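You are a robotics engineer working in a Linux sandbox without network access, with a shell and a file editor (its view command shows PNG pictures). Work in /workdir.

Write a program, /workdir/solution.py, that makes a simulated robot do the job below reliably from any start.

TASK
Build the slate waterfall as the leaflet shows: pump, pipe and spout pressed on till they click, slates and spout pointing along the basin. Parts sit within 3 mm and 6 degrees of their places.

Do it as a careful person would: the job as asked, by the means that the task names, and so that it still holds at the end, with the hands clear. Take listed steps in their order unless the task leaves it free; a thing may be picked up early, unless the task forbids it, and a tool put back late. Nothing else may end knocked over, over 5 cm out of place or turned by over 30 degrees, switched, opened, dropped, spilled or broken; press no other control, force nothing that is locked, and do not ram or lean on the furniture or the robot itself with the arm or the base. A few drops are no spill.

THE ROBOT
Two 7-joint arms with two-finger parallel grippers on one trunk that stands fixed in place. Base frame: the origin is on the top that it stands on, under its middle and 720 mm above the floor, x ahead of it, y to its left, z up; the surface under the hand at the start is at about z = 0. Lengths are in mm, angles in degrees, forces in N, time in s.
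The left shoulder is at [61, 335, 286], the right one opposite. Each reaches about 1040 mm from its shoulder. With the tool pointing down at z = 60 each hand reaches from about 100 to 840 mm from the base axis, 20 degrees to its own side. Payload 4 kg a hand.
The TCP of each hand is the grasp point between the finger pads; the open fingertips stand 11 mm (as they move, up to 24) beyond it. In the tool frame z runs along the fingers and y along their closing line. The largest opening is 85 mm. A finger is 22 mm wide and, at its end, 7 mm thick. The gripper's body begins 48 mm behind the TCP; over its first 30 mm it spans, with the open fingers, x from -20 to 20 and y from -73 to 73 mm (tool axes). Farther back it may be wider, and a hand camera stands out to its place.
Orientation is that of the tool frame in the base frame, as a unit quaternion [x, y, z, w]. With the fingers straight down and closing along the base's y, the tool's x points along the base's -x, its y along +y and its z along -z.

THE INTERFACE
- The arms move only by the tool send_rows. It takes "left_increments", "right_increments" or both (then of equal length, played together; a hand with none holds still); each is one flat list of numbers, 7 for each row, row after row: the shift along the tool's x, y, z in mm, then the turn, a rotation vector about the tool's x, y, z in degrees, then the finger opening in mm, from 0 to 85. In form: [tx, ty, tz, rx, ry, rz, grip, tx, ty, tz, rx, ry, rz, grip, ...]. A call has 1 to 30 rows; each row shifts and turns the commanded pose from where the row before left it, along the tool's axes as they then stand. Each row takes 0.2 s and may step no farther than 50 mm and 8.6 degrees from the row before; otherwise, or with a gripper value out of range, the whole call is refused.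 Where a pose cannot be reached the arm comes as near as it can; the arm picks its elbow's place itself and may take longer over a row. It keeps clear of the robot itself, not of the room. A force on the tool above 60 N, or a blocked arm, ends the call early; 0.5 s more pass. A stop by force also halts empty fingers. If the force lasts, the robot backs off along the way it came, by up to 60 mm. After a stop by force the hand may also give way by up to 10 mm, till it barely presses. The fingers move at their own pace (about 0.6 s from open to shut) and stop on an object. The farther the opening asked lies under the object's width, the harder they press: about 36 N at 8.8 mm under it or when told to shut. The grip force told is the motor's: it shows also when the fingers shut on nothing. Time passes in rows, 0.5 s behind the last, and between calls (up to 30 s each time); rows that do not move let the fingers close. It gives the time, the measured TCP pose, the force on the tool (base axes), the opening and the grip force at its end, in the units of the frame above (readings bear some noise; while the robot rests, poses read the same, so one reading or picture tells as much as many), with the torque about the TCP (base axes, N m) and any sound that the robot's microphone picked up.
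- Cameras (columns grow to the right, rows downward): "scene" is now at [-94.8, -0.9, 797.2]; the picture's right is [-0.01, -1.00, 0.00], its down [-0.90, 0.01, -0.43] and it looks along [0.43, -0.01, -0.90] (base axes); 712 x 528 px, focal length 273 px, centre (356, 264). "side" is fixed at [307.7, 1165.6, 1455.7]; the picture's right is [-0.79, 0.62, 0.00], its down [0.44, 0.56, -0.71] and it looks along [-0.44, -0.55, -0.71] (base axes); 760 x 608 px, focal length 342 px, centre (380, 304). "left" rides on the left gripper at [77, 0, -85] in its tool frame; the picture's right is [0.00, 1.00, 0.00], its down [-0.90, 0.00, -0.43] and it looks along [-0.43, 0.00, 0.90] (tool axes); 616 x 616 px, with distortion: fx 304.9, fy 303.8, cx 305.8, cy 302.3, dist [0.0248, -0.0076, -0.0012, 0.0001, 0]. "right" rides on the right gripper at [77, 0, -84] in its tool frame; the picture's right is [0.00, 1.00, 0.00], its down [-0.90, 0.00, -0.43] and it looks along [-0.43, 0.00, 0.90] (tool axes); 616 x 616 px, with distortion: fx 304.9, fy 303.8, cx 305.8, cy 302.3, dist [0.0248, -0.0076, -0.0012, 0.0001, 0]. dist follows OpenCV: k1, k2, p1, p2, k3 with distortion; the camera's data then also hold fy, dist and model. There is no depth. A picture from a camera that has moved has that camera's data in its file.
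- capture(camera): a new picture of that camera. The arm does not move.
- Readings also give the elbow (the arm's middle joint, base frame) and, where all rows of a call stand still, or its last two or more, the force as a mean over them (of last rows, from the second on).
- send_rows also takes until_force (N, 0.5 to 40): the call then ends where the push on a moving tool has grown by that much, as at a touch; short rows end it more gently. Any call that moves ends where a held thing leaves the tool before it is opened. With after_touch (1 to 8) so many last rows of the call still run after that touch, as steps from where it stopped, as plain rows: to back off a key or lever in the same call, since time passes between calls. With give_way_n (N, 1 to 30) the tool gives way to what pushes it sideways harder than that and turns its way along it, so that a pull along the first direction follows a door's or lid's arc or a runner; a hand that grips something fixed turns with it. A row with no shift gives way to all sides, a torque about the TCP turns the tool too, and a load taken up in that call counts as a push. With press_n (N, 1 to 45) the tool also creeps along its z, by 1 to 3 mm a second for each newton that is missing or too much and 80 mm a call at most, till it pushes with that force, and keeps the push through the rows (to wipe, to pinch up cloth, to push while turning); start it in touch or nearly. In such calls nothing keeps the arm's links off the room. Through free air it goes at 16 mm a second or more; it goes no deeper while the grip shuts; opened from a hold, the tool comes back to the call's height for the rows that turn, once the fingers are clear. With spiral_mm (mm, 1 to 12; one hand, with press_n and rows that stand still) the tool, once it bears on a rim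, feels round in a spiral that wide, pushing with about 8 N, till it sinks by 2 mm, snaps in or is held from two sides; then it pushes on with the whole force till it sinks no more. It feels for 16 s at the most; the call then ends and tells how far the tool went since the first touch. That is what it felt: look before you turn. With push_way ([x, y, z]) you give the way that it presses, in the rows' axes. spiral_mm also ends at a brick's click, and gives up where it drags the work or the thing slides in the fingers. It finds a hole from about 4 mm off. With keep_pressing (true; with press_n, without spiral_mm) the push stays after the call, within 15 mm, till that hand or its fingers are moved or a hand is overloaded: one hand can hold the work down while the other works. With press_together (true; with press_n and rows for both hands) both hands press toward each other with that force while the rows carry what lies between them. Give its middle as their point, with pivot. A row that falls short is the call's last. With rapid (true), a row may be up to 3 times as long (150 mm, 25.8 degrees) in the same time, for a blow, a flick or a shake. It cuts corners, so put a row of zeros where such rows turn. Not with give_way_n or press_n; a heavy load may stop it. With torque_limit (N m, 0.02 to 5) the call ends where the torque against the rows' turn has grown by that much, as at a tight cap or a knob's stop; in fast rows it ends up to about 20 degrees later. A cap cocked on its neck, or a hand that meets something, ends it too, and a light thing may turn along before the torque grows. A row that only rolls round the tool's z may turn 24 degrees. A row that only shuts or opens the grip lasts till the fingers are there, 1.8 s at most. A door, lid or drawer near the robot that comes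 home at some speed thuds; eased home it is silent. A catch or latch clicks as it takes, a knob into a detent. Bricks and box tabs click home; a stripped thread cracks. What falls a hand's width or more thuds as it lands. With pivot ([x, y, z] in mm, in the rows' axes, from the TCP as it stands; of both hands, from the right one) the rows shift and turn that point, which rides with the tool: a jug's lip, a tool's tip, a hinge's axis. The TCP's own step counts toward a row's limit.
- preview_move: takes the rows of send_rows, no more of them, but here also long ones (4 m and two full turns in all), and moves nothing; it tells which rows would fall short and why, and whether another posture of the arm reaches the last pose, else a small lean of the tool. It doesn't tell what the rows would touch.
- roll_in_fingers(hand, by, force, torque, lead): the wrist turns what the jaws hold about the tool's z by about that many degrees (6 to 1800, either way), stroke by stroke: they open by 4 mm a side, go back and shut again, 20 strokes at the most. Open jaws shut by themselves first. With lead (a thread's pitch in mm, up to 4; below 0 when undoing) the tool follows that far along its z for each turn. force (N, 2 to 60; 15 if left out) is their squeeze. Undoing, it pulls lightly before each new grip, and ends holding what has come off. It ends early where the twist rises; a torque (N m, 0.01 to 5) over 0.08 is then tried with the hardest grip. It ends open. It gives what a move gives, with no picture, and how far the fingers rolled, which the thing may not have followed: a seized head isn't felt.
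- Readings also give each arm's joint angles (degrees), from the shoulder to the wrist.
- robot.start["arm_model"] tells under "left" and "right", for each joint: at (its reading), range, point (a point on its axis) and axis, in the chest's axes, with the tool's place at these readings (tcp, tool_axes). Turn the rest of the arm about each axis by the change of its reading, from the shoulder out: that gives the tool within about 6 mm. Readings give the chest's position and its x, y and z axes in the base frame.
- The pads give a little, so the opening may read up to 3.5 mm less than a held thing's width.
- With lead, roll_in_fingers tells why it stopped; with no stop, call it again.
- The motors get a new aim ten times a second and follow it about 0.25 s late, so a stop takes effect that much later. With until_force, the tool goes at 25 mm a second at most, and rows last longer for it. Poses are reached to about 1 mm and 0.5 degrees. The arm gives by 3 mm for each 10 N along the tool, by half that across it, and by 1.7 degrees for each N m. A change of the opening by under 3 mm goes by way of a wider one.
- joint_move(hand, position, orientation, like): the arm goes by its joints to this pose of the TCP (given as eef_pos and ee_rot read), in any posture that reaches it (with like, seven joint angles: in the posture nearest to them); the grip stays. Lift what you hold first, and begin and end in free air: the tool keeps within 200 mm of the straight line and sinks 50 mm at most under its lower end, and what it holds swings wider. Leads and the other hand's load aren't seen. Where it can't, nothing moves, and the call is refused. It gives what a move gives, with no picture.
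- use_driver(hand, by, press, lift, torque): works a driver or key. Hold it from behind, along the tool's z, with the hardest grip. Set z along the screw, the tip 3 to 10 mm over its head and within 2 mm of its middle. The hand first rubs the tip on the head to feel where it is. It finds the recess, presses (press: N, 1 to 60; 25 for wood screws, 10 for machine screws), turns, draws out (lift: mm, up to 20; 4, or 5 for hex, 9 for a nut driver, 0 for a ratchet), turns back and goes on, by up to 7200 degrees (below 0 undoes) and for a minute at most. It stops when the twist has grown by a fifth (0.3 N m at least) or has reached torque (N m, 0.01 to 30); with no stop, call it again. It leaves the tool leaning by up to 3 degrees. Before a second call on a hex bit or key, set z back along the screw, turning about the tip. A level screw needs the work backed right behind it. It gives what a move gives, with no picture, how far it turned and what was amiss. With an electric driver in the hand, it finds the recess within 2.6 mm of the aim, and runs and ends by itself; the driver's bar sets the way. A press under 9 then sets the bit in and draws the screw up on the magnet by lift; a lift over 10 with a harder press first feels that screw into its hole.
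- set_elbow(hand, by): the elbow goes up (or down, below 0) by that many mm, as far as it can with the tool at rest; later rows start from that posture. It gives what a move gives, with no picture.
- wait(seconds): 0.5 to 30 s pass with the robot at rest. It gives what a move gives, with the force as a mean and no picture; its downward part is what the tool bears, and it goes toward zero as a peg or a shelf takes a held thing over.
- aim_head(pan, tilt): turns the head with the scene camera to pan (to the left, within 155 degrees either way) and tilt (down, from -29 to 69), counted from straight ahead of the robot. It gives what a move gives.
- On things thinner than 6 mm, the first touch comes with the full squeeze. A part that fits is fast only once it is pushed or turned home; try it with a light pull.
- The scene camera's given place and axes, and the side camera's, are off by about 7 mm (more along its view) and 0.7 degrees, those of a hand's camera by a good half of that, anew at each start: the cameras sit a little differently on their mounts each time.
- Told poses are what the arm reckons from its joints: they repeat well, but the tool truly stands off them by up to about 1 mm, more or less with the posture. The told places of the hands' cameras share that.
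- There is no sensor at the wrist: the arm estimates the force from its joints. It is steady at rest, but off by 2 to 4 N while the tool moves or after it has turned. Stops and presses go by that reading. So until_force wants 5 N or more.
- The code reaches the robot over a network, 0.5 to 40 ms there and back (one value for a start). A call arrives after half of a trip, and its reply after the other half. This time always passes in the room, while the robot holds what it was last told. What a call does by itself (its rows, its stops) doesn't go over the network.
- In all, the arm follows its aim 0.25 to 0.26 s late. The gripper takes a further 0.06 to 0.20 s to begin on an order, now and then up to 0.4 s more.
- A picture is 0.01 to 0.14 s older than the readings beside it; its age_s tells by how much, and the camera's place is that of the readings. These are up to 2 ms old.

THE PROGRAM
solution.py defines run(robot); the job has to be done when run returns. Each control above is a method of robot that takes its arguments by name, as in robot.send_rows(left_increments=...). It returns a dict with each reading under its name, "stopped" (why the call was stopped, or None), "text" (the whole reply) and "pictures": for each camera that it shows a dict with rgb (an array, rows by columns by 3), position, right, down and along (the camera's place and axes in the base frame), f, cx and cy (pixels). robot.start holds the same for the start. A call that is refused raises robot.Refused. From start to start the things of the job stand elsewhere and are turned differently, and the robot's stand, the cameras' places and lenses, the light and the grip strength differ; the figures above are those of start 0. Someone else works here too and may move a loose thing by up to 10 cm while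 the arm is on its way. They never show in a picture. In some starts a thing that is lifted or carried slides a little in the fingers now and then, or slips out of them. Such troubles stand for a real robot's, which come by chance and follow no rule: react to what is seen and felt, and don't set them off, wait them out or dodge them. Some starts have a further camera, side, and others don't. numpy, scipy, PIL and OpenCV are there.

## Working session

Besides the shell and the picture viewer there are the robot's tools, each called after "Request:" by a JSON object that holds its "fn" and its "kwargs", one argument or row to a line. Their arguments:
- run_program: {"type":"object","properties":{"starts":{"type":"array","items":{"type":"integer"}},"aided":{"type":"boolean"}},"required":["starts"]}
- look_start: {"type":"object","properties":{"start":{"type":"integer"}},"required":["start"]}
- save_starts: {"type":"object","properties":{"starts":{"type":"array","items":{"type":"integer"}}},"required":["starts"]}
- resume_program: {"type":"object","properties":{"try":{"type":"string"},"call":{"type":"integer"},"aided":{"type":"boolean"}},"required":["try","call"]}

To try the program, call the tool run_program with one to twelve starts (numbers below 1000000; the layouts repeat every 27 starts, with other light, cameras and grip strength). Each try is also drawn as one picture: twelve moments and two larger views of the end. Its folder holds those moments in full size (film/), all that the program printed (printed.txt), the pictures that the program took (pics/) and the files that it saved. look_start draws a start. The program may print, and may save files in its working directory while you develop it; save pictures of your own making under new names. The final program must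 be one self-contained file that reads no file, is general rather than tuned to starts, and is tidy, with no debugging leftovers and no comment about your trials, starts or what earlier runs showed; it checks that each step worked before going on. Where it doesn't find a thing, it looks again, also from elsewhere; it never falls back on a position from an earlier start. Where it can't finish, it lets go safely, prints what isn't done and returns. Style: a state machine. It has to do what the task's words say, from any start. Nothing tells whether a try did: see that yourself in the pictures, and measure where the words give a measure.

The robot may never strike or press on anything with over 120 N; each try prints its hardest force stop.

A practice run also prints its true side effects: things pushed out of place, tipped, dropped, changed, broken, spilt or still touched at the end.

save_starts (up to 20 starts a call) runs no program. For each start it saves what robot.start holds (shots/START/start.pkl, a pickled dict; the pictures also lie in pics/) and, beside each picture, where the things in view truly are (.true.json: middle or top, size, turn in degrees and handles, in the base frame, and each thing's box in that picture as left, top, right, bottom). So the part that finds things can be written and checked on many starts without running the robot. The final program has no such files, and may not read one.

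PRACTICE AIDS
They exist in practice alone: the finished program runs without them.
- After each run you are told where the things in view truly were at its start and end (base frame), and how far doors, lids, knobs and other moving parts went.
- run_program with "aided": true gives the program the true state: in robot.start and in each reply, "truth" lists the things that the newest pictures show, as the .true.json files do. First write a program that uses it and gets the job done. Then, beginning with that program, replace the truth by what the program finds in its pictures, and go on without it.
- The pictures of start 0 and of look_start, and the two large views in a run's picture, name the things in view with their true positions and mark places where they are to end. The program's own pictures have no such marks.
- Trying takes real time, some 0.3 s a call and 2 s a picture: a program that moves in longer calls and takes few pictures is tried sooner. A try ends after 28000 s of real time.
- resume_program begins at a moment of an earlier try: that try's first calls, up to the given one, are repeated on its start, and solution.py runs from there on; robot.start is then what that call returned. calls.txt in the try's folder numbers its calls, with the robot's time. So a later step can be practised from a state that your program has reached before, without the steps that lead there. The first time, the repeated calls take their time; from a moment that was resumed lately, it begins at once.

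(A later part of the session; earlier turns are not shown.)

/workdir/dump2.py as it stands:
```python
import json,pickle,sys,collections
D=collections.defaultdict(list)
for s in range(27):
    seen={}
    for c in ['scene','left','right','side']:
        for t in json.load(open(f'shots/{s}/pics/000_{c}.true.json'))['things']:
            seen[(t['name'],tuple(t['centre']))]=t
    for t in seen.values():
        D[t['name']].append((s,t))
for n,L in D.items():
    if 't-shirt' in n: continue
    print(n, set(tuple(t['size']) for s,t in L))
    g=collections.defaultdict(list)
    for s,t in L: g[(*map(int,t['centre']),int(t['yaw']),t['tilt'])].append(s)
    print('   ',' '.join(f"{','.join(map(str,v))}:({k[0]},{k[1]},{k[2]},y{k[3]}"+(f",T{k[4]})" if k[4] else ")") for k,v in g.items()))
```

```bash
cd /workdir && cat src/40_kin.py src/50_arm.py src/60_plan.py src/70_cell.py
```

```text
# ---------------------------------------------------------------- kinematics and clearance

class Chain:
    """The kinematics of one arm; every method works on many postures at once."""

    def __init__(self, model, chest):
        self.at = np.array(model["at"], float)
        self.low, self.high = np.array(model["range"], float).T + [[3.0], [-3.0]]
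        self.points = carry(chest, model["point"])
        self.axes = unit(np.array(model["axis"]) @ chest[:3, :3].T)
        self.cross = np.array([np.cross(np.eye(3), axis) for axis in self.axes])
        self.tool = shift(*carry(chest, model["tcp"]))
        axes = chest[:3, :3] @ np.array(model["tool_axes"]).T
        self.tool[:3, :3] = Rotation.from_matrix(axes).as_matrix()
        self.shoulder = self.points[1]

    def forward(self, joints):
        """Tool poses, joint points and joint axes."""
        angles = np.radians(np.atleast_2d(joints) - self.at)
        count = len(angles)
        rotation, offset = np.tile(np.eye(3), (count, 1, 1)), np.zeros((count, 3))
        points, axes = np.empty((count, 7, 3)), np.empty((count, 7, 3))
        for i, cross in enumerate(self.cross):
            points[:, i] = rotation @ self.points[i] + offset
            axes[:, i] = rotation @ self.axes[i]
            angle = angles[:, i, None, None]
            rotation = rotation @ (np.eye(3) + np.sin(angle) * cross + (1 - np.cos(angle)) * (cross @ cross))
            offset = points[:, i] - rotation @ self.points[i]
        tools = np.tile(np.eye(4), (count, 1, 1))
        tools[:, :3, :3], tools[:, :3, 3] = rotation, offset
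        return tools @ self.tool, points, axes

    def solve(self, targets, seeds, elbow_turn=None, rounds=30):
        """Joint angles for the target poses, and which of them were reached."""
        targets, joints = np.asarray(targets), np.array(seeds, float)
        lever = 300.0
        for round_ in range(rounds + 1):
            tools, points, axes = self.forward(joints)
            miss = Rotation.from_matrix(targets[:, :3, :3] @ tools[:, :3, :3].transpose(0, 2, 1)).as_rotvec()
            error = np.c_[(targets[:, :3, 3] - tools[:, :3, 3]) / lever, miss]
            size = length(error)
            if round_ == rounds or (elbow_turn is None and size.max() < 1e-4):
                return joints, size < 2e-3
            columns = np.concatenate([np.cross(axes, tools[:, None, :3, 3] - points) / lever, axes], axis=2)
            pull = np.zeros_like(joints)
            if elbow_turn is not None:
                pull[:, 2] = np.radians(np.clip(elbow_turn - joints[:, 2], -15, 15)) * (round_ < rounds - 5)
            error = error * np.minimum(1, 0.6 / np.maximum(size, 1e-9))[:, None]
            error -= np.einsum("njk,nj->nk", columns, pull)
            damping = (1e-4 + 0.03 * np.minimum(size, 1))[:, None, None] * np.eye(6)
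            step = columns @ np.linalg.solve(columns.transpose(0, 2, 1) @ columns + damping, error[..., None])
            joints = np.clip(joints + np.degrees(step[..., 0] + pull), self.low, self.high)

    def postures(self, targets, elbow_turn=0.0, bend=60.0):
        """Elbow-up postures for the target poses, and which of them were reached."""
        targets = np.asarray(targets)
        seeds = np.tile([0.0, 25.0, elbow_turn, 100.0, 0.0, bend, 0.0], (len(targets), 1))
        wrist = targets[:, :3, 3] - targets[:, :3, 2] * length(self.points[5] - self.tool[:3, 3]) - self.shoulder
        seeds[:, 0] = np.degrees(np.arctan2(wrist[:, 1], wrist[:, 0])) * np.sign(self.axes[0, 2])
        tools, _, axes = self.forward(seeds)
        rest = Rotation.from_matrix(targets[:, :3, :3] @ tools[:, :3, :3].transpose(0, 2, 1)).as_quat()
        seeds[:, 6] = wrap(2 * np.degrees(np.arctan2(np.sum(rest[:, :3] * axes[:, 6], axis=1), rest[:, 3])))
        return self.solve(targets, np.clip(seeds, self.low, self.high), elbow_turn)


class Boxes:
    """Obstacles, each a pose with its lowest and highest corner."""

    def __init__(self, boxes):
        self.into = np.array([inverse(pose @ shift(*(np.add(low, high) / 2))) for pose, low, high in boxes])
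        self.half = np.array([np.subtract(high, low) / 2 for _, low, high in boxes])

    def clearance(self, centres, radii):
        """For each set of balls (sets x balls x 3), the least distance to any box."""
        flat = centres.reshape(-1, 3).astype(np.float32)
        nearest = np.full(len(flat), np.inf, np.float32)
        for into, half in zip(self.into.astype(np.float32), self.half.astype(np.float32)):
            x, y, z = np.abs(into[:3, :3] @ flat.T + into[:3, 3:]) - half[:, None]
            outside = np.sqrt(np.maximum(x, 0) ** 2 + np.maximum(y, 0) ** 2 + np.maximum(z, 0) ** 2)
            np.minimum(nearest, outside + np.minimum(np.maximum(np.maximum(x, y), z), 0), out=nearest)
        return (nearest.reshape(centres.shape[:-1]) - radii).min(axis=-1)


def top_of(boxes, points):
    """The height of the highest of the upright boxes under or over each point."""
    top = np.full(points.shape[:-1], -1000.0)
    for pose, low, high in boxes:
        local = carry(inverse(pose), points)[..., :2]
        within = np.all((local >= low[:2]) & (local <= high[:2]), axis=-1)
        top[within] = np.maximum(top[within], pose[2, 3] + high[2])
    return top


def fingertip(opening):
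    """How far the fingertips stand beyond the grasp point."""
    return float(np.sqrt(57.15 ** 2 - (opening / 2 - 5.3) ** 2) - 32.4)


def hand_balls(opening):
    """Balls (x, y, z, radius) that fill the gripper and its camera, in the tool frame."""
    tip, inner = fingertip(opening), opening / 2
    finger = (grid((-9, -4.5, 0, 4.5, 9), (inner + 1.5, inner + 6), (tip - 1.5,), 1.5)
              + grid((-7.3, 0, 7.3), (inner + 3.7,), tip - np.arange(6, 36, 7), 3.7)
              + grid((-3.5, 3.5), (inner + 9,), tip - np.arange(12, 40, 8), 4.5))
    for y, z in np.linspace((inner + 12, tip - 47), (16, -80), 4):
        finger += grid((-11, 0, 11), (y,), (z,), 8.5)
    for y, z in np.linspace((inner + 24, tip - 52), (56 + opening / 10, -63 - 0.29 * opening), 4):
        finger += grid((-6, 6), (y,), (z,), 8.5)
    finger = np.array(finger + grid((0,), (40,), (-82,), 14))
    body = (grid((-8, 8), (-10, 10), (-59, -76), 12) + grid((-22, 22), (-18, 18), (-97,), 15)
            + grid((0,), (0,), (-118, -140), 40) + grid((-45,), (-8, 8), (-96, -112), 16)
            + grid((53,), (0,), (-110,), 17) + grid((81,), (-8, 8), (-99,), 19) + grid((58,), (-26, 0, 26), (-155,), 27))
    return np.vstack([finger, finger * [1, -1, 1, 1], body])


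def hand_solids(opening):
    """The corners of the convex pieces of the gripper that its own camera sees, in the tool frame."""
    tip, inner = fingertip(opening), opening / 2
    knuckle = block(-19, 19, inner + 3, inner + 33, tip - 58, tip - 42)
    finger = [block(-11, 11, inner, inner + 8, tip - 38, tip), block(-8, 8, inner + 2, inner + 14, tip - 45, tip - 6),
              np.vstack([knuckle, block(-14, 14, inner + 2, inner + 20, tip - 45, tip - 37), block(-20, 20, 6, 75, -85, -75)])]
    return finger + [piece * [1, -1, 1] for piece in finger] + [np.vstack([oblong(-15, 15, -22, 22, -48), oblong(-32, 32, -35, 35, -84)])]


def placed_balls(poses, balls):
    poses = np.asarray(poses)
    return balls[:, :3] @ poses[:, :3, :3].transpose(0, 2, 1) + poses[:, None, :3, 3], balls[:, 3]


def arm_balls(points, axes):
    """Centres and radii of balls that fill the links between the given joints."""
    centres, radii = [], []
    for a, b, shares, radius in ((1, 3, np.linspace(0.2, 0.88, 6), 54), (3, 5, np.linspace(0.17, 0.85, 5), 52),
                                 (5, 6, np.linspace(0.25, 1, 4), 42)):
        centres += [points[:, a] + share * (points[:, b] - points[:, a]) for share in shares]
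        radii += [radius] * len(shares)
    for joint, offset, radius in ((3, 30, 56), (5, 20, 45)):
        centres += [points[:, joint] + side * offset * axes[:, joint] for side in (-1, 1)]
        radii += [radius] * 2
    return np.stack(centres, axis=1), np.array(radii, float)


def beam(start, end, radius):
    """A box around the line from start to end."""
    span = end - start
    return shift(*start) @ swing(Z_AXIS, span + 1e-6), (-radius,) * 3, (radius, radius, length(span) + radius)


# ---------------------------------------------------------------- moving an arm

class Setback(Exception):
    """A step did not work out; the state machine takes stock and tries again."""


class Arm:
    """One arm: its readings, straight moves, planned moves and pictures."""

    def __init__(self, name, robot, readings):
        self.name, self.robot, self.readings = name, robot, readings
        chest = shift(*readings["chest position"])
        chest[:3, :3] = np.array(readings["chest axes"]).T
        self.chain = Chain(readings["arm_model"][name], chest)
        self.mount = Mount()
        self.camera = inverse(self.pose) @ View(readings["pictures"][name], self.mount).told
        self.rest = self.joints     # the posture that it waits in while the other arm works
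        self.sounds = []
        self.opening = 85.0
        self.load = None            # the part in the fingers
        self.load_pose = None       # and its pose in the tool frame

    def reading(self, key):
        return np.array(self.readings[f"{self.name}_{key}"], float)

    @property
    def pose(self):
        pose = shift(*self.reading("eef_pos"))
        pose[:3, :3] = Rotation.from_quat(self.reading("ee_rot")).as_matrix()
        return pose

    @property
    def joints(self):
        return self.reading("joint angles")

    @property
    def width(self):
        return float(self.reading("width"))

    def balls(self):
        """Balls that fill the hand and what it holds."""
        if self.load is None:
            return hand_balls(self.opening)
        load = self.load.balls()
        return np.vstack([hand_balls(self.width), np.c_[carry(self.load_pose, load[:, :3]), load[:, 3]]])

    def body(self):
        """The arm at rest, as an obstacle for the other one."""
        tools, points, _ = self.chain.forward(self.rest)
        links = [beam(points[0, a], points[0, b], 60) for a, b in ((1, 3), (3, 5), (5, 6))]
        return links + [(tools[0], (-60, -80, -180), (105, 80, 25))]

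    def solids(self):
        """The corners of convex pieces that hide from another camera what the arm hides."""
        tools, points, _ = self.chain.forward(self.joints)
        joints = [self.chain.shoulder * [1, 1, 0], *points[0, [1, 3, 5]], carry(tools[0], (0, 0, -110))]
        links = [np.vstack([a + 52 * SIGHT_LINES, b + 52 * SIGHT_LINES]) for a, b in zip(joints, joints[1:])]
        return links + [carry(tools[0], piece) for piece in (*hand_solids(self.width), block(30, 100, -50, 50, -180, -85))]

    def note(self, reply):
        self.readings.update(reply)
        for line in reply["text"].splitlines():
            if line.startswith("heard:"):
                self.sounds += re.findall("snap|click|pop", line)
        return reply

    def play(self, rows, **options):
        for first in range(0, len(rows), 30):
            flat = [float(value) for row in rows[first:first + 30] for value in (*row, self.opening)]
            reply = self.note(self.robot.send_rows(**{f"{self.name}_increments": flat}, **options))
            if reply["stopped"]:
                break
        return reply

    def slide(self, target, pace=25.0, **options):
        """Moves in a straight line, by `pace` mm a row at the most."""
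        start = self.pose
        distance, angle = gap(start, target)
        count = int(max(distance / pace, angle / 6)) + 1
        poses = [between(start, target, i / count) for i in range(count + 1)]
        steps = [inverse(a) @ b for a, b in zip(poses, poses[1:])]
        return self.play([(*step[:3, 3], *turn_vector(step)) for step in steps], **options)

    def settle_at(self, target, pace=25.0):
        """Moves to the target through free air and takes out what the arm falls short by."""
        for _ in range(3):
            reply = self.slide(target, pace)
            distance, angle = gap(self.pose, target)
            if reply["stopped"] or (distance < 0.35 and angle < 0.25):
                break
        return reply

    def set_fingers(self, opening):
        self.opening = float(np.clip(opening, 0, 85))
        return self.play([np.zeros(6)])

    def swing_to(self, joints):
        tool = self.chain.forward(joints)[0][0]
        return self.note(self.robot.joint_move(hand=self.name, position=tool[:3, 3].tolist(), like=joints.tolist(),
                                               orientation=Rotation.from_matrix(tool[:3, :3]).as_quat().tolist()))


class Space:
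    """What one arm has to keep clear of, and the postures and routes that do so."""

    def __init__(self, arm, boxes):
        self.arm, self.chain = arm, arm.chain
        foot = beam(self.chain.shoulder * [1, 1, 0], self.chain.shoulder, 52)
        self.for_links, self.for_hand = Boxes(boxes), Boxes(boxes + [foot])

    def hand_room(self, tools, balls):
        return self.for_hand.clearance(*placed_balls(tools, balls))

    def link_room(self, joints, balls):
        """Clearance of the links from the surroundings, and of the hand from its own upper arm."""
        tools, points, axes = self.chain.forward(joints)
        centres, radii = placed_balls(tools, balls)
        shoulder, upper = points[:, None, 1], points[:, None, 3] - points[:, None, 1]
        share = np.clip(np.sum((centres - shoulder) * upper, axis=2) / np.sum(upper * upper, axis=2), 0, 1)
        own = (length(centres - shoulder - share[..., None] * upper) - radii - 75).min(axis=1)
        return np.minimum(self.for_links.clearance(*arm_balls(points, axes)), own)

    def room(self, joints, balls):
        return np.minimum(self.hand_room(self.chain.forward(joints)[0], balls), self.link_room(joints, balls))

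    def reach(self, tracks, balls):
        """For each track of tool poses: the posture to begin it in, and the strain of following it."""
        tracks = np.asarray(tracks)
        first, strain = np.zeros((len(tracks), 7)), np.full(len(tracks), np.inf)
        for elbow_turn, bend in ((0, 60), (0, -40), (35, 60), (-35, 60)):
            open_ = np.flatnonzero(np.isinf(strain))
            if not len(open_):
                break
            joints, good = self.chain.postures(tracks[open_, 0], elbow_turn, bend)
            first[open_], worst = joints, np.zeros(len(open_))
            for k in range(tracks.shape[1]):
                before = joints
                joints, reached = self.chain.solve(tracks[open_, k], before, rounds=10)
                room = self.link_room(joints, balls)
                slack = np.minimum(joints - self.chain.low, self.chain.high - joints).min(axis=1)
                good &= reached & (room > 4) & (np.abs(joints - before).max(axis=1) < 40) & (joints[:, 3] > 14)
                worst = np.maximum(worst, np.clip(1 - slack / 8, 0, 1) + np.clip(1 - room / 20, 0, 1)
                                   + np.clip(2 - joints[:, 3] / 20, 0, 2) + np.clip(1 - np.abs(joints[:, 5]) / 15, 0, 1))
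            strain[open_[good]] = worst[good] + abs(elbow_turn) / 70
        return first, strain

    def route(self, goal, margin=14.0):
        """The postures to pass through on the way to the goal, or None."""
        start, balls = self.arm.joints, self.arm.balls()
        end_room = np.minimum(self.room([start, goal], balls) - 1.5, margin)
        end_points = self.chain.forward([start, goal])[0][:, :3, 3]

        def clear(joints):
            tools = self.chain.forward(joints)[0]
            needed = (end_room + 0.15 * length(tools[:, None, :3, 3] - end_points)).min(axis=1)
            return self.room(joints, balls) >= np.minimum(needed, margin), tools[:, :3, 3]

        def passable(a, b):
            travel = np.abs(b - a) @ [12, 12, 9, 9, 5, 6, 2]
            free, points = clear(np.linspace(a, b, int(travel / 25) + 3))
            stray = length(points - np.linspace(points[0], points[-1], len(points))).max()
            return free.all() and stray < 150 and points[:, 2].min() > points[[0, -1], 2].min() - 35

        if passable(start, goal):
            return [goal]
        nodes = self.waypoints(start, goal)
        nodes = np.vstack([start, goal, nodes[clear(nodes)[0]]])
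        points = self.chain.forward(nodes)[0][:, :3, 3]
        costs = np.abs(nodes[:, None] - nodes).max(axis=2) + length(points[:, None] - points) / 8 + 25
        passed = set()
        for _ in range(500):
            previous = dijkstra(costs, indices=1, return_predecessors=True)[1]
            if previous[0] < 0:
                break
            path = [0]
            while path[-1] != 1:
                path.append(previous[path[-1]])
            for a, b in zip(path, path[1:]):
                if (a, b) not in passed and not passable(nodes[a], nodes[b]):
                    costs[a, b] = costs[b, a] = np.inf
                    break
                passed.add((a, b))
            else:
                return list(nodes[path[1:]])
        return None

    def waypoints(self, start, goal):
        """Postures above the ends and along the way between them, some drawn in toward the robot."""
        seeds, targets = [], []
        for share in (0, 0.25, 0.5, 0.75, 1):
            joints = start + share * (goal - start)
            tool = self.chain.forward(joints)[0][0]
            sideways = [(0, 0), (70, 0), (-70, 0), (0, 70), (0, -70), (-150, 0)]
            for rise, (x, y) in itertools.product((-40, 0, 35, 75, 120, 170), sideways):
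                seeds.append(joints)
                targets.append(shift(x, y, rise) @ tool)
        return self.chain.solve(targets, seeds, rounds=12)[0]


# ---------------------------------------------------------------- choosing a grip

@dataclass(eq=False)
class Transfer:
    """One way to take a part from where it lies to a goal."""
    arm: Arm
    grip: Grip
    twin: np.ndarray            # the turn of the part's frame that the grip refers to
    opening: float
    back_off: float
    pick_joints: np.ndarray
    goal: np.ndarray
    goal_joints: np.ndarray
    cost: float


LIFT = 45.0                     # how far a part is raised straight up before it is carried
HOVER = 14.0                    # how far over its entry a part is held before it is lowered
RELEASE = 9.0                   # how much wider than a part the fingers open to let it go


def tightness(room):
    """The cost of a clearance: nothing when ample, infinite when there is none."""
    return np.where(room > 0.7, 3 * np.clip(1 - room / 6, 0, 1) ** 2 + np.clip(0.5 - room / 24, 0, 1), np.inf)


def back_off(part, grip):
    """How far the tool has to draw back along its axis till the fingertips are clear of the part."""
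    corners = np.vstack([block(*np.ravel(box, "F")) for box in part.boxes])
    nearest = carry(inverse(grip.tool), corners)[:, 2].min()
    return float(np.clip(fingertip(grip.width) - nearest + 14, 40, 85))


def cheapest_tracks(space, tracks, costs, balls):
    """For each grip (first axis), the cheapest of its tracks (second axis): index, posture and cost."""
    joints, costs = np.zeros((*costs.shape, 7)), costs.copy()
    open_ = np.isfinite(costs)
    if open_.any():
        joints[open_], strain = space.reach(tracks[open_], balls)
        costs[open_] += strain + (joints[open_][:, 6] / 200) ** 2
    best, rows = costs.argmin(axis=1), np.arange(len(costs))
    return best, joints[rows, best], costs[rows, best]


def pick_options(space, part, pose, choices):
    """For each grip: the best twin and opening to take the part with, the posture before it and the cost."""
    tracks, costs, openings = [], [], []
    for grip in choices:
        tools = pose @ np.array(part.twins) @ grip.tool
        away = back_off(part, grip)
        track = np.stack([tools @ shift(z=-away), tools @ shift(z=-away / 2), tools, shift(z=LIFT) @ tools], axis=1)
        cost = [tightness(space.hand_room(track.reshape(-1, 4, 4), hand_balls(grip.width + spare)).reshape(-1, 4).min(axis=1))
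                + extra for spare, extra in ((18, 0), (8, 0.7))]
        tracks.append(track)
        costs.append(np.min(cost, axis=0) + 3 * (1 + tools[:, 2, 2]) ** 2)
        openings.append(grip.width + np.where(cost[0] <= cost[1], 18, 8))
    best, joints, costs = cheapest_tracks(space, np.array(tracks), np.array(costs), hand_balls(60))
    return best, np.array(openings)[np.arange(len(best)), best], joints, costs


def place_options(space, part, goals, height, choices):
    """For each grip: the best of the goals to lower the part onto from that height, the posture and the cost."""
    tracks, costs = [], []
    for grip in choices:
        tools = np.array(goals) @ grip.tool
        track = np.stack([shift(z=height * share) @ tools for share in (1, 0.66, 0.33, 0)]
                         + [tools @ shift(z=-back_off(part, grip))], axis=1)
        room = space.hand_room(track.reshape(-1, 4, 4), hand_balls(grip.width + RELEASE))
        tracks.append(track)
        costs.append(tightness(room.reshape(-1, 5).min(axis=1)))
    return cheapest_tracks(space, np.array(tracks), np.array(costs), hand_balls(60))


def transfers(space, part, goals, height, choices):
    """The ways in which one arm can bring the part to one of the goals."""
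    twins, openings, pick_joints, pick_costs = pick_options(space, part, part.pose, choices)
    usable = np.flatnonzero(np.isfinite(pick_costs))
    if not len(usable):
        return []
    options = zip(usable, *place_options(space, part, goals, height, [choices[i] for i in usable]))
    return [Transfer(space.arm, choices[i], part.twins[twins[i]], openings[i], back_off(part, choices[i]), pick_joints[i],
                     goals[goal], joints, choices[i].cost + pick_costs[i] + cost)
            for i, goal, joints, cost in options if np.isfinite(cost)]


# ---------------------------------------------------------------- the robot at the bench

LINE_OF_SIGHT = unit((-0.08, 0, 1))     # through the middle of what the fingers leave of the picture, in the tool frame
VIEWING_TURNS = np.array([side @ turn(Y_AXIS, lean) @ roll @ TOOL_DOWN for lean in (0, 22, 40, 55)
                          for side in spins(8 if lean else 1) for roll in spins(8)])
LIKELY = 0.4


class Cell:
    """Both arms, the cameras, and what is known of the things around them."""

    def __init__(self, robot):
        self.robot, self.readings = robot, dict(robot.start)
        self.arms = [Arm(name, robot, self.readings) for name in HANDS]
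        self.head = Mount()
        self.basin, self.kit = make_basin(), make_kit()
        self.board = None
        self.surveyed = False

    # -- what is where

    def other(self, arm):
        return self.arms[1 - self.arms.index(arm)]

    def nearer_arm(self, point):
        return min(self.arms, key=lambda arm: length(arm.chain.shoulder - point))

    def things(self, *without):
        """The basin and the parts whose places are known."""
        return [part for part in (self.basin, *self.kit) if part.pose is not None and part not in without]

    def occluders(self, *without):
        return [(part.shape, part.pose) for part in self.things(*without)]

    def space(self, arm, *without):
        boxes = [TRUNK] + self.other(arm).body() + (UNKNOWN_ROOM if self.board is None else furniture(self.board))
        if self.board is not None and not self.surveyed:
            boxes.append((self.board, (-465, -230, 0), (465, 160, 145)))
        return Space(arm, boxes + [box for part in self.things(arm.load, *without) for box in part.obstacles()])

    def ground(self):
        """A grid of points on whatever a loose part could be lying on."""
        xs, ys = np.meshgrid(np.arange(-520, 561, GROUND_STEP), np.arange(-330, 191, GROUND_STEP))
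        points = carry(self.board, np.stack([xs, ys, 0 * xs], axis=-1))
        boxes = [(self.board, *box) for box in SUPPORTS]
        boxes += [box for part in self.things() if part.fitted for box in part.obstacles()]
        points[..., 2] = np.maximum(top_of(boxes, points), self.board[2, 3] + BOARD[0][2])
        return points

    def move_basin(self, pose):
        """Notes a new pose of the basin, and of all that is fitted to it."""
        for part in self.kit:
            if part.fitted:
                part.pose = pose @ part.seat
        self.basin.pose = pose

    # -- moving

    def travel(self, arm, joints):
        """Takes the arm to a posture by a clear route; tells whether there was one."""
        other = self.other(arm)
        if np.abs(other.joints - other.rest).max() > 3:
            self.park(other)
        route = self.space(arm).route(joints)
        for posture in route or ():
            if arm.swing_to(posture)["stopped"]:
                raise Setback(f"the {arm.name} arm was stopped on its way")
        return route is not None

    def park(self, arm):
        pose = shift(280, arm.chain.shoulder[1], 220) @ turn(Z_AXIS, 180) @ TOOL_DOWN
        if not self.travel(arm, arm.chain.postures([pose])[0][0]):
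            raise Setback(f"the {arm.name} arm has no clear way back")
        arm.rest = arm.joints

    # -- looking

    def picture(self, camera, mount):
        view = View(self.robot.capture(camera=camera)["pictures"][camera], mount)
        for arm in self.arms:
            for piece in arm.solids():
                view.cover(piece)
        return view

    def look(self, arm):
        return self.picture(arm.name, arm.mount)

    def look_at(self, arm, point, distance, earlier=(), rolled=False):
        """Takes a picture of the point from about that far, and from another side than the earlier ones."""
        farther = np.repeat([1.0, 1.35, 1.9], len(VIEWING_TURNS))
        tools = np.tile(VIEWING_TURNS, (3, 1, 1))
        sights = tools[:, :3, :3] @ LINE_OF_SIGHT
        eyes = point - distance * farther[:, None] * sights
        tools[:, :3, 3] = eyes - tools[:, :3, :3] @ arm.camera[:3, 3]
        costs = 10 * (1 + sights[:, 2]) + 4 * (farther - 1)
        for view in earlier:
            costs += 4 * np.clip(1 - length(sights - unit(point - view.eye)) / 0.5, 0, 1)
            costs += 4 * rolled * np.clip(tools[:, :3, 1] @ view.pose[:3, 0], 0, 1)
        for part in self.things():
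            into = inverse(part.pose)
            if length(part.middle - point) > 40:
                costs += 4 * part.shape.hides(carry(into, eyes), carry(into, point), 8)
        space, balls = self.space(arm), arm.balls()
        free = space.hand_room(tools, balls) > 22
        joints, strain = space.reach(tools[free, None], balls)
        costs = costs[free] + strain + np.abs(joints - arm.joints).max(axis=1) / 70
        for index in np.argsort(costs)[:5]:
            if np.isfinite(costs[index]) and self.travel(arm, joints[index]):
                return self.look(arm)
        raise Setback(f"the {arm.name} arm finds no place to look from")

    def recognise(self, parts, views):
        """Finds as many of the parts as the pictures show, each in a place of its own."""
        ground, found = self.ground(), []
        for part in parts:
            for spot in likely_spots(part.shape, views, ground, 5):
                found.append((identify(part, views, spot, self.occluders(part)), part))
        for fit, part in sorted(found, key=lambda entry: entry[0], reverse=True):
            if part.pose is None and fit.score > LIKELY and not self.taken(part, fit.pose):
                part.pose = fit.pose
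        return found

    def taken(self, part, pose):
        """Whether another thing is known to be where the pose would put the part."""
        boxes = Boxes([box for other in self.things(part) for box in other.obstacles()])
        return boxes.clearance(carry(pose, [part.shape.middle]), 0) < 2
```

```bash
cd /workdir && cat dev/common.py dev/exp4.py dev/exp3.py dev/s1.py dev/s3.py dev/r3.sh dev/truthpose.py dev/fake.py dev/mont.py
```

```text
import sys,glob,json,pickle,types,os,time
import numpy as np, cv2
def load_src(upto='99'):
    m=types.ModuleType('sol'); sys.modules['sol']=m
    for f in sorted(glob.glob('/workdir/src/*.py')):
        if os.path.basename(f)[:2]<=upto: exec(compile(open(f).read(),f,'exec'),m.__dict__)
    return m
def picture(path):
    p=json.load(open(path[:-4]+'.json')); p['rgb']=cv2.imread(path)[...,::-1].copy(); return p
def save(path,rgb): cv2.imwrite(path,np.ascontiguousarray(rgb[...,::-1]))
def tile(ims,cols):
    h=max(i.shape[0] for i in ims); w=max(i.shape[1] for i in ims)
    W=np.zeros((h*((len(ims)+cols-1)//cols),w*cols,3),np.uint8)
    for k,i in enumerate(ims): W[k//cols*h:k//cols*h+i.shape[0],k%cols*w:k%cols*w+i.shape[1]]=i
    return W
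def ortho(S,v,T,x0,x1,y0,y1,s=4,gamma=1.0,step=10):
    xs,ys=np.meshgrid(np.arange(x0,x1,1/s),np.arange(y1,y0,-1/s))
    px=v.project(S.carry(T,np.stack([xs,ys,0*xs],-1))).astype(np.float32)
    im=cv2.remap(v.rgb,px[...,0],px[...,1],cv2.INTER_CUBIC)
    im=(255*(im/255)**gamma).astype(np.uint8)
    for x in range(int(np.ceil(x0/step))*step,int(x1),step):
        for y in range(int(np.ceil(y0/step))*step,int(y1),step):
            cv2.circle(im,(int((x-x0)*s),int((y1-y)*s)),1,(255,0,0) if x and y else (0,255,255),-1)
        cv2.putText(im,str(x),(int((x-x0)*s)-8,10),0,0.33,(255,0,255),1)
    for y in range(int(np.ceil(y0/step))*step,int(y1),step): cv2.putText(im,str(y),(0,int((y1-y)*s)+3),0,0.33,(255,0,255),1)
    return im
def overlay(S,v,items,zoom=3,size=130,others=(),centre=None,gamma=0.7):
    sh,pose=items[0]
    c=v.project(S.carry(pose,sh.middle)) if centre is None else np.array(centre,float)
    A=np.array([[zoom,0,size*zoom/2-zoom*c[0]],[0,zoom,size*zoom/2-zoom*c[1]]])
    rgb=(255*(v.rgb/255)**gamma).astype(np.uint8); rgb[v.blocked>0,2]=160
    im=cv2.warpAffine(rgb,A,(int(size*zoom),)*2,flags=cv2.INTER_CUBIC)
    for sh,pose in items:
        m=S.match_edges(sh,pose,v,2,[o for o in others if o[0] is not sh])
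        if m is None: continue
        for p,t in zip(v.pixels(m.local),m.trust(2.5)/np.maximum(m.weight,1e-9)):
            cv2.circle(im,tuple(((A[:,:2]@p+A[:,2])*8).astype(int)),7,(0,255,0) if t>0.5 else (255,0,0),-1,cv2.LINE_AA,3)
    return im
CAM={'left':(77,0,-85),'right':(77,0,-84)}
def handview(S,f,mount,width=85):
    v=S.View(picture(f),mount)
    C=S.shift(77,0,-84.5); C[:3,:3]=np.array([[0,1,0],[-0.9026,0,-0.4305],[-0.4305,0,0.9026]]).T
    v.tool=v.told@S.inverse(C)
    for c in S.hand_solids(width): v.cover(S.carry(v.tool,c))
    return v
COL=dict(board=(120,110,60),bench=(90,70,50),rack=(150,100,60),table=(110,40,20),basin=(255,255,255),grate=(0,160,160),slate=(150,150,255),pump=(255,0,255),filter=(0,0,255),brass=(255,255,0),pot=(255,130,130),pipe=(255,80,0),leaf=(0,255,0))
def classes(v): return np.clip(sum(v.share(k)[...,None]/255*np.array(c) for k,c in COL.items()),0,255).astype(np.uint8)
import time,pickle
def run(robot):
    cell=Cell(robot); log=[]
    truth=robot.start['truth']
    orig=cell.picture
    def pic(camera,mount):
        v=orig(camera,mount); log.append((camera,{k:x for k,x in cell.readings.items() if k not in('pictures','truth')},np.packbits(v.blocked))); return v
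    cell.picture=pic
    for arm in cell.arms:
        outward=(arm.pose[:3,3]-arm.chain.shoulder)*[1,1,0]
        arm.slide(shift(*-unit(outward)*np.clip(length(outward)-310,0,100))@arm.pose); arm.rest=arm.joints
    for arm in cell.arms: cell.park(arm)
    v=cell.picture('scene',cell.head); b,s=find_board(v)
    cell.board=min((b@t for t in spins(2)),key=lambda b:abs(Boxes(furniture(b)).clearance(np.array([[0,0,100.]]),100)))
    print('board',cell.board[:3,3].round(),heading(cell.board[:3,0]),round(s,2),cell.readings['time'])
    truth=robot.capture(camera='scene')['truth']
    basin=carry(cell.board,(-85,0,30))
    pts=[carry(cell.board,(x,-30,0)) for x in (-115,-340,115,340)]
    for arm in cell.arms:
        mine=[p for p in pts if cell.nearer_arm(p) is arm]
        if not mine: continue
        views=[]
        for i in range(4): views.append(cell.look_at(arm,basin,290,views,True))
        for p in mine: cell.look_at(arm,p,340)
        print(arm.name,cell.readings['time'])
    n=len(log)
    for p in cell.kit+[cell.basin]: p.pose=true_pose(truth,p.name)
    cell.surveyed=True
    names=[]
    for p in sorted([p for p in cell.kit if p.pose is not None],key=lambda p:p.middle[1]):
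        arm=cell.nearer_arm(p.middle); views=[]
        try:
            for i in range(2): views.append(cell.look_at(arm,p.middle,130+1.3*p.shape.radius,views)); names.append(p.name)
        except Setback as e: print(p.name,e)
    cell.park(arm)
    print(cell.readings['time'],time.process_time())
    pickle.dump((log,n,names,truth),open('log.pkl','wb'))
import time
def run(robot):
    rd=dict(robot.start); arms={h:Arm(h,robot,rd) for h in HANDS}
    kit=make_kit(); basin=make_basin()
    for p in kit+[basin]: p.pose=true_pose(rd['truth'],p.name)
    board=basin.pose@shift(85,0,0)
    def space(arm,skip=None):
        other=[a for a in arms.values() if a is not arm][0]
        B=[(board,*b) for b in FURNITURE]+[(board@LEAFLET_ZONE[0],*LEAFLET_ZONE[1:]),(np.eye(4),(-110,-55,0),(55,55,900))]+other.body()
        for p in kit+[basin]:
            if p is not skip and p is not arm.load: B+=p.obstacles()
        return Space(arm,B)
    def say(tag,arm,r):
        extra=[l for l in r['text'].split('\n') if not l.startswith(('left','right','chest','head','time'))]
        print(' ',tag,r['time'],arm.pose[:3,3],'F',arm.reading('force'),'w',arm.width,arm.reading('finger_force'),r['stopped'],extra)
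    def go(arm,q):
        path=space(arm).route(q)
        for j in path:
            r=arm.swing_to(j)
            if r['stopped']: say('swing',arm,r)
    def goto(arm,T):
        q,c=space(arm).reach([[T]],arm.balls()); assert np.isfinite(c[0]); go(arm,q[0])
    def park(arm): goto(arm,shift(280,330 if arm.name=='left' else -330,230)@turn(Z_AXIS,180)@TOOL_DOWN)
    def tell(arm,p):
        r=robot.capture(camera=arm.name); t=true_thing(r['truth'],p.name); b=true_thing(r['truth'],'basin'); print('   truth',t and (t['centre'],t['yaw'],t['tilt'],t['foot_top_z']),b and b['centre'])
    for a in arms.values(): a.slide(shift(*(a.pose[:3,3]*[0,0,-1]+[-40,0,250]))@a.pose)
    for a in arms.values(): park(a)
    last=None
    for p in kit:
        arm=arms['left' if kit.index(p)<4 else 'right']
        if last and last is not arm: park(last)
        last=arm; t=time.process_time()
        T=transfers(space(arm,p),p,[basin.pose@p.seat@s for s in p.twins],p.entry+HOVER,[g for g in p.grips if g.fits])
        if not T: print(p.name,'no plan'); continue
        T=min(T,key=lambda t:t.cost); print(p.name,'cost',T.cost,'grip',T.grip.tool[:3,2].round(2),T.opening,'cpu',time.process_time()-t)
        arm.set_fingers(T.opening); go(arm,T.pick_joints); tell(arm,p)
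        G=p.pose@T.twin@T.grip.tool
        say('down',arm,arm.settle_at(G,15))
        say('grip',arm,arm.set_fingers(0)); tell(arm,p)
        arm.load,arm.load_pose=p,inverse(T.grip.tool)
        say('lift',arm,arm.slide(shift(z=LIFT)@arm.pose,10))
        go(arm,T.goal_joints)
        S=T.goal@T.grip.tool
        say('hover',arm,arm.settle_at(shift(z=p.entry+5)@S)); tell(arm,p)
        say('lower',arm,arm.slide(shift(z=-8)@S,4,until_force=6)); print('   left',(arm.pose[:3,3]-S[:3,3]).round(1)); tell(arm,p)
        if p.clicks or arm.pose[2,3]-S[2,3]>5:
            way=(-arm.pose[2,:3]).tolist()
            say('press',arm,arm.play([np.zeros(6)]*5,press_n=25 if p.clicks else 8,spiral_mm=4,push_way=way)); print('   left',(arm.pose[:3,3]-S[:3,3]).round(1)); tell(arm,p)
        say('open',arm,arm.set_fingers(T.grip.width+RELEASE)); arm.load=None; p.pose=T.goal
        say('back',arm,arm.slide(arm.pose@shift(z=-T.back_off),15)); tell(arm,p)
    park(last)
from common import *
S=load_src('70'); from sol import *
exec(open('truthpose.py').read())
np.set_printoptions(suppress=True,precision=1)
def load(run):
    log,n,names,truth=pickle.load(open(f'/workdir/runs/{run}/log.pkl','rb'))
    fs=[f for f in sorted(glob.glob(f'/workdir/runs/{run}/pics/*.png')) if '/000_' not in f]; del fs[1]
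    if not true_thing(truth,'basin'): truth.append(dict(name='waterfall basin',centre=[710,-347,-2],yaw=180,tilt=0))
    M={c:Mount() for c in ('scene','left','right')}; V=[]
    for f,(c,rd,bl) in zip(fs,log):
        v=View(picture(f),M[c]); v.blocked=np.unpackbits(bl)[:v.height*v.width].reshape(v.height,v.width); v.cam=c; V.append(v)
    st=pickle.load(open(f'/workdir/shots/{int(run.split("start")[1])%27}/start.pkl','rb'))
    cell=Cell(types.SimpleNamespace(start=st))
    b,s=find_board(V[0]); cell.board=min((b@t for t in spins(2)),key=lambda b:abs(Boxes(furniture(b)).clearance(np.array([[0,0,100.]]),100)))
    for c in M:
        vs=[v for v in V[:n] if v.cam==c][:4]
        if vs: M[c].white=board_colour(vs,cell.board)
    return cell,V,M,n,names,truth
def err(p,pose,truth):
    ts=[t for t in truth if t['name']==TRUE_NAMES[p.name]]; m=carry(pose,TRUE_MID[p.name]); t=min(ts,key=lambda t:length(m-t['centre']))
    return f"{m-t['centre']} yaw {wrap(heading(pose[:3,0])-t['yaw'],360/min(len(p.twins),2)) if not p.round else 0:.1f} tilt {tilt(pose):.0f}/{t['tilt']}"
def calib(cell,V,M,n,truth,say=print):
    b=cell.basin; t=time.time()
    spot=likely_spots(b.shape,V[:1],cell.ground(),1)[0]; say('spot',spot)
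    for h in HANDS:
        vs=[v for v in V[:n] if v.cam==h][:4]
        if not vs: continue
        fits=[identify(b,[v],likely_spots(b.shape,vs,cell.ground(),1)[0],(),True) for v in vs]
        for f in fits: say('  ',err(b,f.pose,truth),round(f.score,2))
        b.pose,mis=calibrate(M[h],b.shape,vs,[f.pose for f in fits])
        cell.board[2,3]=b.pose[2,3]
        say(h,err(b,b.pose,truth),round(mis,2),M[h].error[:3,3],turn_vector(M[h].error),[round(float(f.score),2) for f in fits],round(time.time()-t,1))
if __name__=='__main__':
  for run in sys.argv[1:]:
    cell,V,M,n,names,truth=load(run); calib(cell,V,M,n,truth)
from s1 import *
for run in sys.argv[1:]:
    cell,V,M,n,names,truth=load(run); calib(cell,V,M,n,truth,lambda *a:a[0]!='  ' and print(*a))
    t=time.time(); F=cell.recognise(cell.kit,V[1:n]); print('time',round(time.time()-t))
    for p in cell.kit: print('  ',p.name,None if p.pose is None else err(p,p.pose,truth),[round(float(f.score),2) for f,q in F if q is p])
export OMP_NUM_THREADS=1 OPENBLAS_NUM_THREADS=1; (python3 $1 007_start34 007_start39 > /tmp/o1 2>&1 & python3 $1 007_start45 007_start50 >/tmp/o2 2>&1; wait); cat /tmp/o1 /tmp/o2 | sed 's/np.float64//g'
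TRUE_NAMES={'pump':'water pump','filter block':'filter block','pipe':'riser pipe','grate':'basin grate','long slate':'long slate','medium slate':'medium slate','short slate':'short slate','spout':'brass spout','first fern':'potted button fern','second fern':'potted button fern','basin':'waterfall basin'}
TRUE_MID={'pump':(0,0,20.3),'filter block':(0,0,0),'pipe':(0,0,64.7),'grate':(0,0,11.7),'long slate':(43.0,0.4,10),'medium slate':(27.5,0,11),'short slate':(11.5,0.3,11),'spout':(14,0,14),'first fern':(0,0,46),'second fern':(0,0,46),'basin':(0,0,28)}
def true_thing(truth,name):
    c=[t for t in truth if t['name']==TRUE_NAMES[name]]
    if not c: return None
    return c[-1] if name=='second fern' else c[0]
def true_pose(truth,name):
    t=true_thing(truth,name)
    return None if t is None else shift(*t['centre'])@turn(Z_AXIS,t['yaw'])@shift(*-np.array(TRUE_MID[name]))
import pickle,json,numpy as np,sys
sys.path.insert(0,'/workdir')
import solution as S
from scipy.spatial.transform import Rotation
class F:
    class Refused(Exception): pass
    def __init__(s,n):
        s.start=pickle.load(open(f'/workdir/shots/{n}/start.pkl','rb')); s.start['truth']=json.load(open(f'/workdir/shots/{n}/pics/000_scene.true.json'))['things']
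        s.r=dict(s.start); s.r['text']=''; s.a={h:S.Arm(h,None,s.r) for h in S.HANDS}
    def set(s,h,q):
        T=s.a[h].chain.forward(q)[0][0]; s.r[h+'_joint angles']=q; s.r[h+'_eef_pos']=T[:3,3].round(1); s.r[h+'_ee_rot']=Rotation.from_matrix(T[:3,:3]).as_quat(); return dict(s.r)
    def joint_move(s,hand,position,orientation,like): print('   jm',np.round(position),np.round(like)); return s.set(hand,np.array(like))
    def capture(s,camera):
        p=dict(s.start['pictures'][camera])
        if camera in s.a:
            T=s.a[camera].pose@s.a[camera].camera; p.update(position=T[:3,3],right=T[:3,0],down=T[:3,1],along=T[:3,2])
        return dict(s.r,pictures={camera:p})
    def send_rows(s,**k):
        h='left' if 'left_increments' in k else 'right'; T=s.a[h].pose; q=s.a[h].joints
        for row in np.reshape(k[h+'_increments'],(-1,7)):
            T=T@S.twist(row); q=s.a[h].chain.solve([T],[q])[0][0]; s.r[h+'_width']=max(row[6],30)
        return s.set(h,q)
S.run(F(int(sys.argv[1])))
import sys
from PIL import Image, ImageDraw
# usage: mont.py out cols scale rot crop(l,t,r,b|-) files...
out,cols,sc,rot,crop=sys.argv[1:6]; fs=sys.argv[6:]; cols=int(cols); sc=float(sc)
ims=[]
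for f in fs:
    im=Image.open(f).convert('RGB')
    if crop!='-': im=im.crop(tuple(map(int,crop.split(','))))
    if int(rot): im=im.rotate(int(rot),expand=True)
    im=im.resize((int(im.size[0]*sc),int(im.size[1]*sc)),Image.LANCZOS)
    ImageDraw.Draw(im).text((3,3),f.split('/')[-1][:-4],fill=(255,255,0))
    ims.append(im)
w=max(i.size[0] for i in ims);h=max(i.size[1] for i in ims)
W=Image.new('RGB',(w*cols,h*((len(ims)+cols-1)//cols)))
for k,im in enumerate(ims): W.paste(im,(k%cols*w,k//cols*h))
W.save(out); print(W.size)
```

View /workdir/start0/pics/000_scene.png

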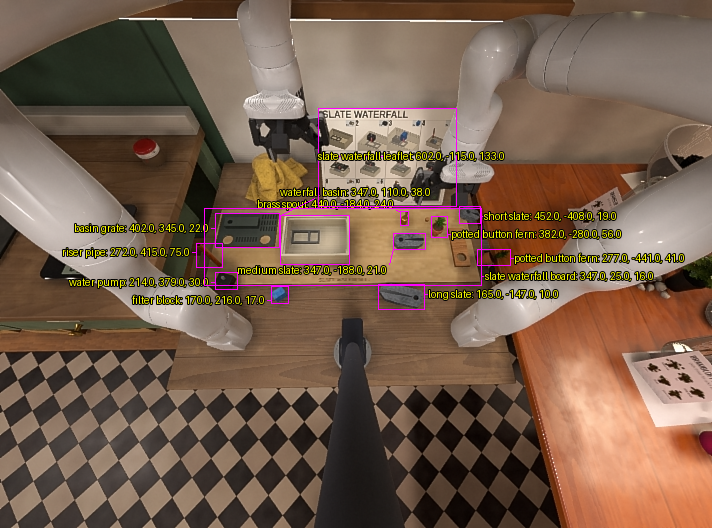

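```bash
cd /workdir && ls runs/006_start19/pics/*.png | tr '\n' ' ' | sed 's/runs\/006_start19\/pics\///g'; echo; python3 dev/mont.py /tmp/m.png 4 1.0 0 110,60,510,460 runs/006_start19/pics/{024,051,078,106}_left.png runs/006_start19/pics/{133,157,180,204,229,253}_right.png; python3 dump2.py | cut -c1-330
```

```text
000_left.png 000_right.png 000_scene.png 000_side.png 010_left.png 015_left.png 024_left.png 026_left.png 029_left.png 032_left.png 037_left.png 043_left.png 051_left.png 053_left.png 056_left.png 059_left.png 064_left.png 070_left.png 078_left.png 081_left.png 084_left.png 087_left.png 092_left.png 098_left.png 106_left.png 108_left.png 111_left.png 114_left.png 120_right.png 125_right.png 133_right.png 135_right.png 138_right.png 141_right.png 144_right.png 150_right.png 157_right.png 160_right.png 163_right.png 168_right.png 173_right.png 180_right.png 182_right.png 185_right.png 190_right.png 195_right.png 204_right.png 206_right.png 208_right.png 211_right.png 216_right.png 221_right.png 229_right.png 231_right.png 234_right.png 237_right.png 241_right.png 246_right.png 253_right.png 255_right.png 258_right.png 
(1600, 1200)
filter block {(24.0, 36.0, 34.0)}
    0:(170,216,17,y37) 1:(248,327,27,y-56) 2:(177,172,17,y-1) 3:(209,419,27,y-54) 4:(208,385,27,y-4) 5:(460,175,27,y156) 6:(166,232,17,y-173) 7:(175,93,12,y-144,T90) 8:(182,167,17,y50) 9:(459,217,27,y122) 10:(177,380,27,y-42) 11:(180,363,12,y-28,T90) 12:(767,-184,-23,y-106) 13:(235,362,27,y6) 14:(186,133,22,y-123,T15) 15:(208,35
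basin grate {(192.0, 132.0, 23.0)}
    0,1,2,3,4,5,6,7,8,9,11,13,14,15,16,17,18,19,20,21,23,24,25,26:(402,345,22,y-90) 10:(352,345,22,y-90) 12,22:(945,-402,-18,y-180)
long slate {(135.0, 56.0, 20.0)}
    0:(165,-147,10,y76) 1,2,3,5,6,8,11,13,14,15,16,17,18,19,20,23,24,25,26:(263,-205,20,y-90) 4:(177,-64,10,y-85) 7:(198,-298,19,y169,T8) 9:(347,-290,20,y-174) 10:(213,-205,20,y-90) 12:(323,-170,-25,y158,T8) 21:(218,-315,20,y-86) 22:(396,-263,-20,y-180)
medium slate {(101.0, 50.0, 22.0)}
    0,2,3,4,7,8,9,13,14,16,18,19,21,24,25,26:(347,-188,21,y-90) 1:(188,-369,18,y165,T9) 5:(165,-134,11,y-76) 6:(415,-216,21,y59) 10:(297,-188,21,y-90) 11:(216,-361,21,y53) 12:(658,-174,-29,y-15) 15:(447,-146,21,y-96) 17:(373,-247,21,y90) 20:(446,-64,21,y117) 22:(413,-347,-19,y-180) 23:(383,-211,21,y102)
short slate {(69.0, 44.0, 22.0)}
    0:(452,-408,19,y-100,T14) 1:(437,-388,21,y83) 2:(449,-189,21,y-31) 3:(430,-203,21,y62) 4:(399,-410,19,y146,T16) 5:(412,-159,21,y-81) 6:(167,15,11,y60) 7,18,21:(431,-172,21,y-90) 8:(447,-117,21,y-72) 9:(203,-328,20,y-122,T19) 10:(410,-371,21,y-108) 11:(172,-143,16,y-171,T9) 12:(413,-385,-19,y-14) 13:(171,-226,11,y-127) 14:(17
potted button fern {(39.0, 39.0, 92.0)}
    0:(382,-280,56,y154) 0:(277,-441,41,y-25,T45) 1:(170,-127,46,y176) 1:(165,-225,46,y51) 2:(182,-216,46,y174) 2:(399,-419,46,y-167) 3:(340,-287,56,y-102) 3:(429,-76,56,y-101) 4:(374,-278,56,y-117) 4:(208,-309,56,y82) 5:(262,-417,46,y114) 5:(434,-374,56,y-85) 6:(184,-76,46,y65) 6:(190,-318,46,y-158) 7:(424,-97,56,y20) 7:(322,-4
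water pump {(46.0, 34.0, 40.0)}
    0:(214,379,30,y-105) 1:(177,314,20,y-164) 2:(187,357,26,y140,T13) 3:(179,308,25,y-16,T14) 4:(173,104,20,y154) 5:(163,276,20,y-70) 6:(178,290,20,y76) 7:(183,358,25,y64,T26) 8:(213,463,27,y61,T17) 9:(223,444,30,y-108) 10:(122,52,20,y-116) 11:(168,131,20,y-147) 12:(688,-469,-10,y-88) 13:(462,173,30,y-154) 14:(464,89,30,y73) 15:
riser pipe {(14.0, 14.0, 129.0)}
    0,1,2,3,4,5,6,7,8,9,11,13,14,15,16,17,18,19,20,21,23,24,25,26:(272,415,75,y-90) 10:(222,415,75,y-90) 12,22:(1015,-272,35,y-180)
brass spout {(50.0, 22.0, 28.0)}
    0:(440,-184,24,y-21) 1:(343,-260,24,y164) 2:(463,-67,24,y-67) 3:(385,-427,14,y9) 4:(456,-4,24,y-101) 5:(462,-314,24,y20) 6:(427,-373,24,y55) 7:(437,-315,24,y-23) 8:(452,-31,24,y42) 9:(284,-401,14,y129) 10:(307,-392,24,y20) 11:(466,-73,24,y80) 12:(311,-313,-16,y-65) 13:(462,-46,24,y-95) 14:(277,-419,14,y139) 15:(414,-354,24,y
waterfall basin {(206.0, 146.0, 56.0)}
    0,1,2,3,4,5,6,7,8,9,11,13,14,15,16,17,18,19,20,21,23,24,25,26:(347,110,38,y-90) 10:(297,110,38,y-90)
wooden shirt tray {(250.0, 290.0, 18.0)}
    0,1,2,3,4,5,6,7,8,9,11,13,14,15,18,19,20,21,23,24,25,26:(565,-25,609,y-90) 10:(515,-25,609,y-90) 22:(575,-565,569,y-180)
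slate waterfall board {(850.0, 280.0, 32.0)}
    0,1,2,3,4,5,6,7,8,9,11,13,14,15,18,19,20,21,23,24,25,26:(347,25,16,y-90) 10:(297,25,16,y-90) 12,22:(625,-347,-24,y-180)
slate waterfall leaflet {(420.0, 193.0, 265.0)}
    0,1,2,4,5,7,8,9,11,13,14,15,18,19,20,23,24,26:(602,-115,133,y-90) 3:(601,-117,133,y-91) 6:(601,-160,133,y-90) 10:(552,-115,133,y-90) 12:(485,-602,93,y180) 21:(604,-143,133,y-90) 22:(485,-602,93,y-180) 25:(602,-75,133,y-89)
plant guide card {(105.0, 65.0, 136.0)}
    16,17:(383,-771,109,y172)
kitchen scale {(170.0, 220.0, 18.0)}
    16:(270,670,169,y-90)Traceback (most recent call last):
  File "/workdir/dump2.py", line 12, in <module>
    print(n, set(tuple(t['size']) for s,t in L))
             ~~~^^^^^^^^^^^^^^^^^^^^^^^^^^^^^^^
  File "/workdir/dump2.py", line 12, in <genexpr>
    print(n, set(tuple(t['size']) for s,t in L))
                       ~^^^^^^^^
KeyError: 'size'
```

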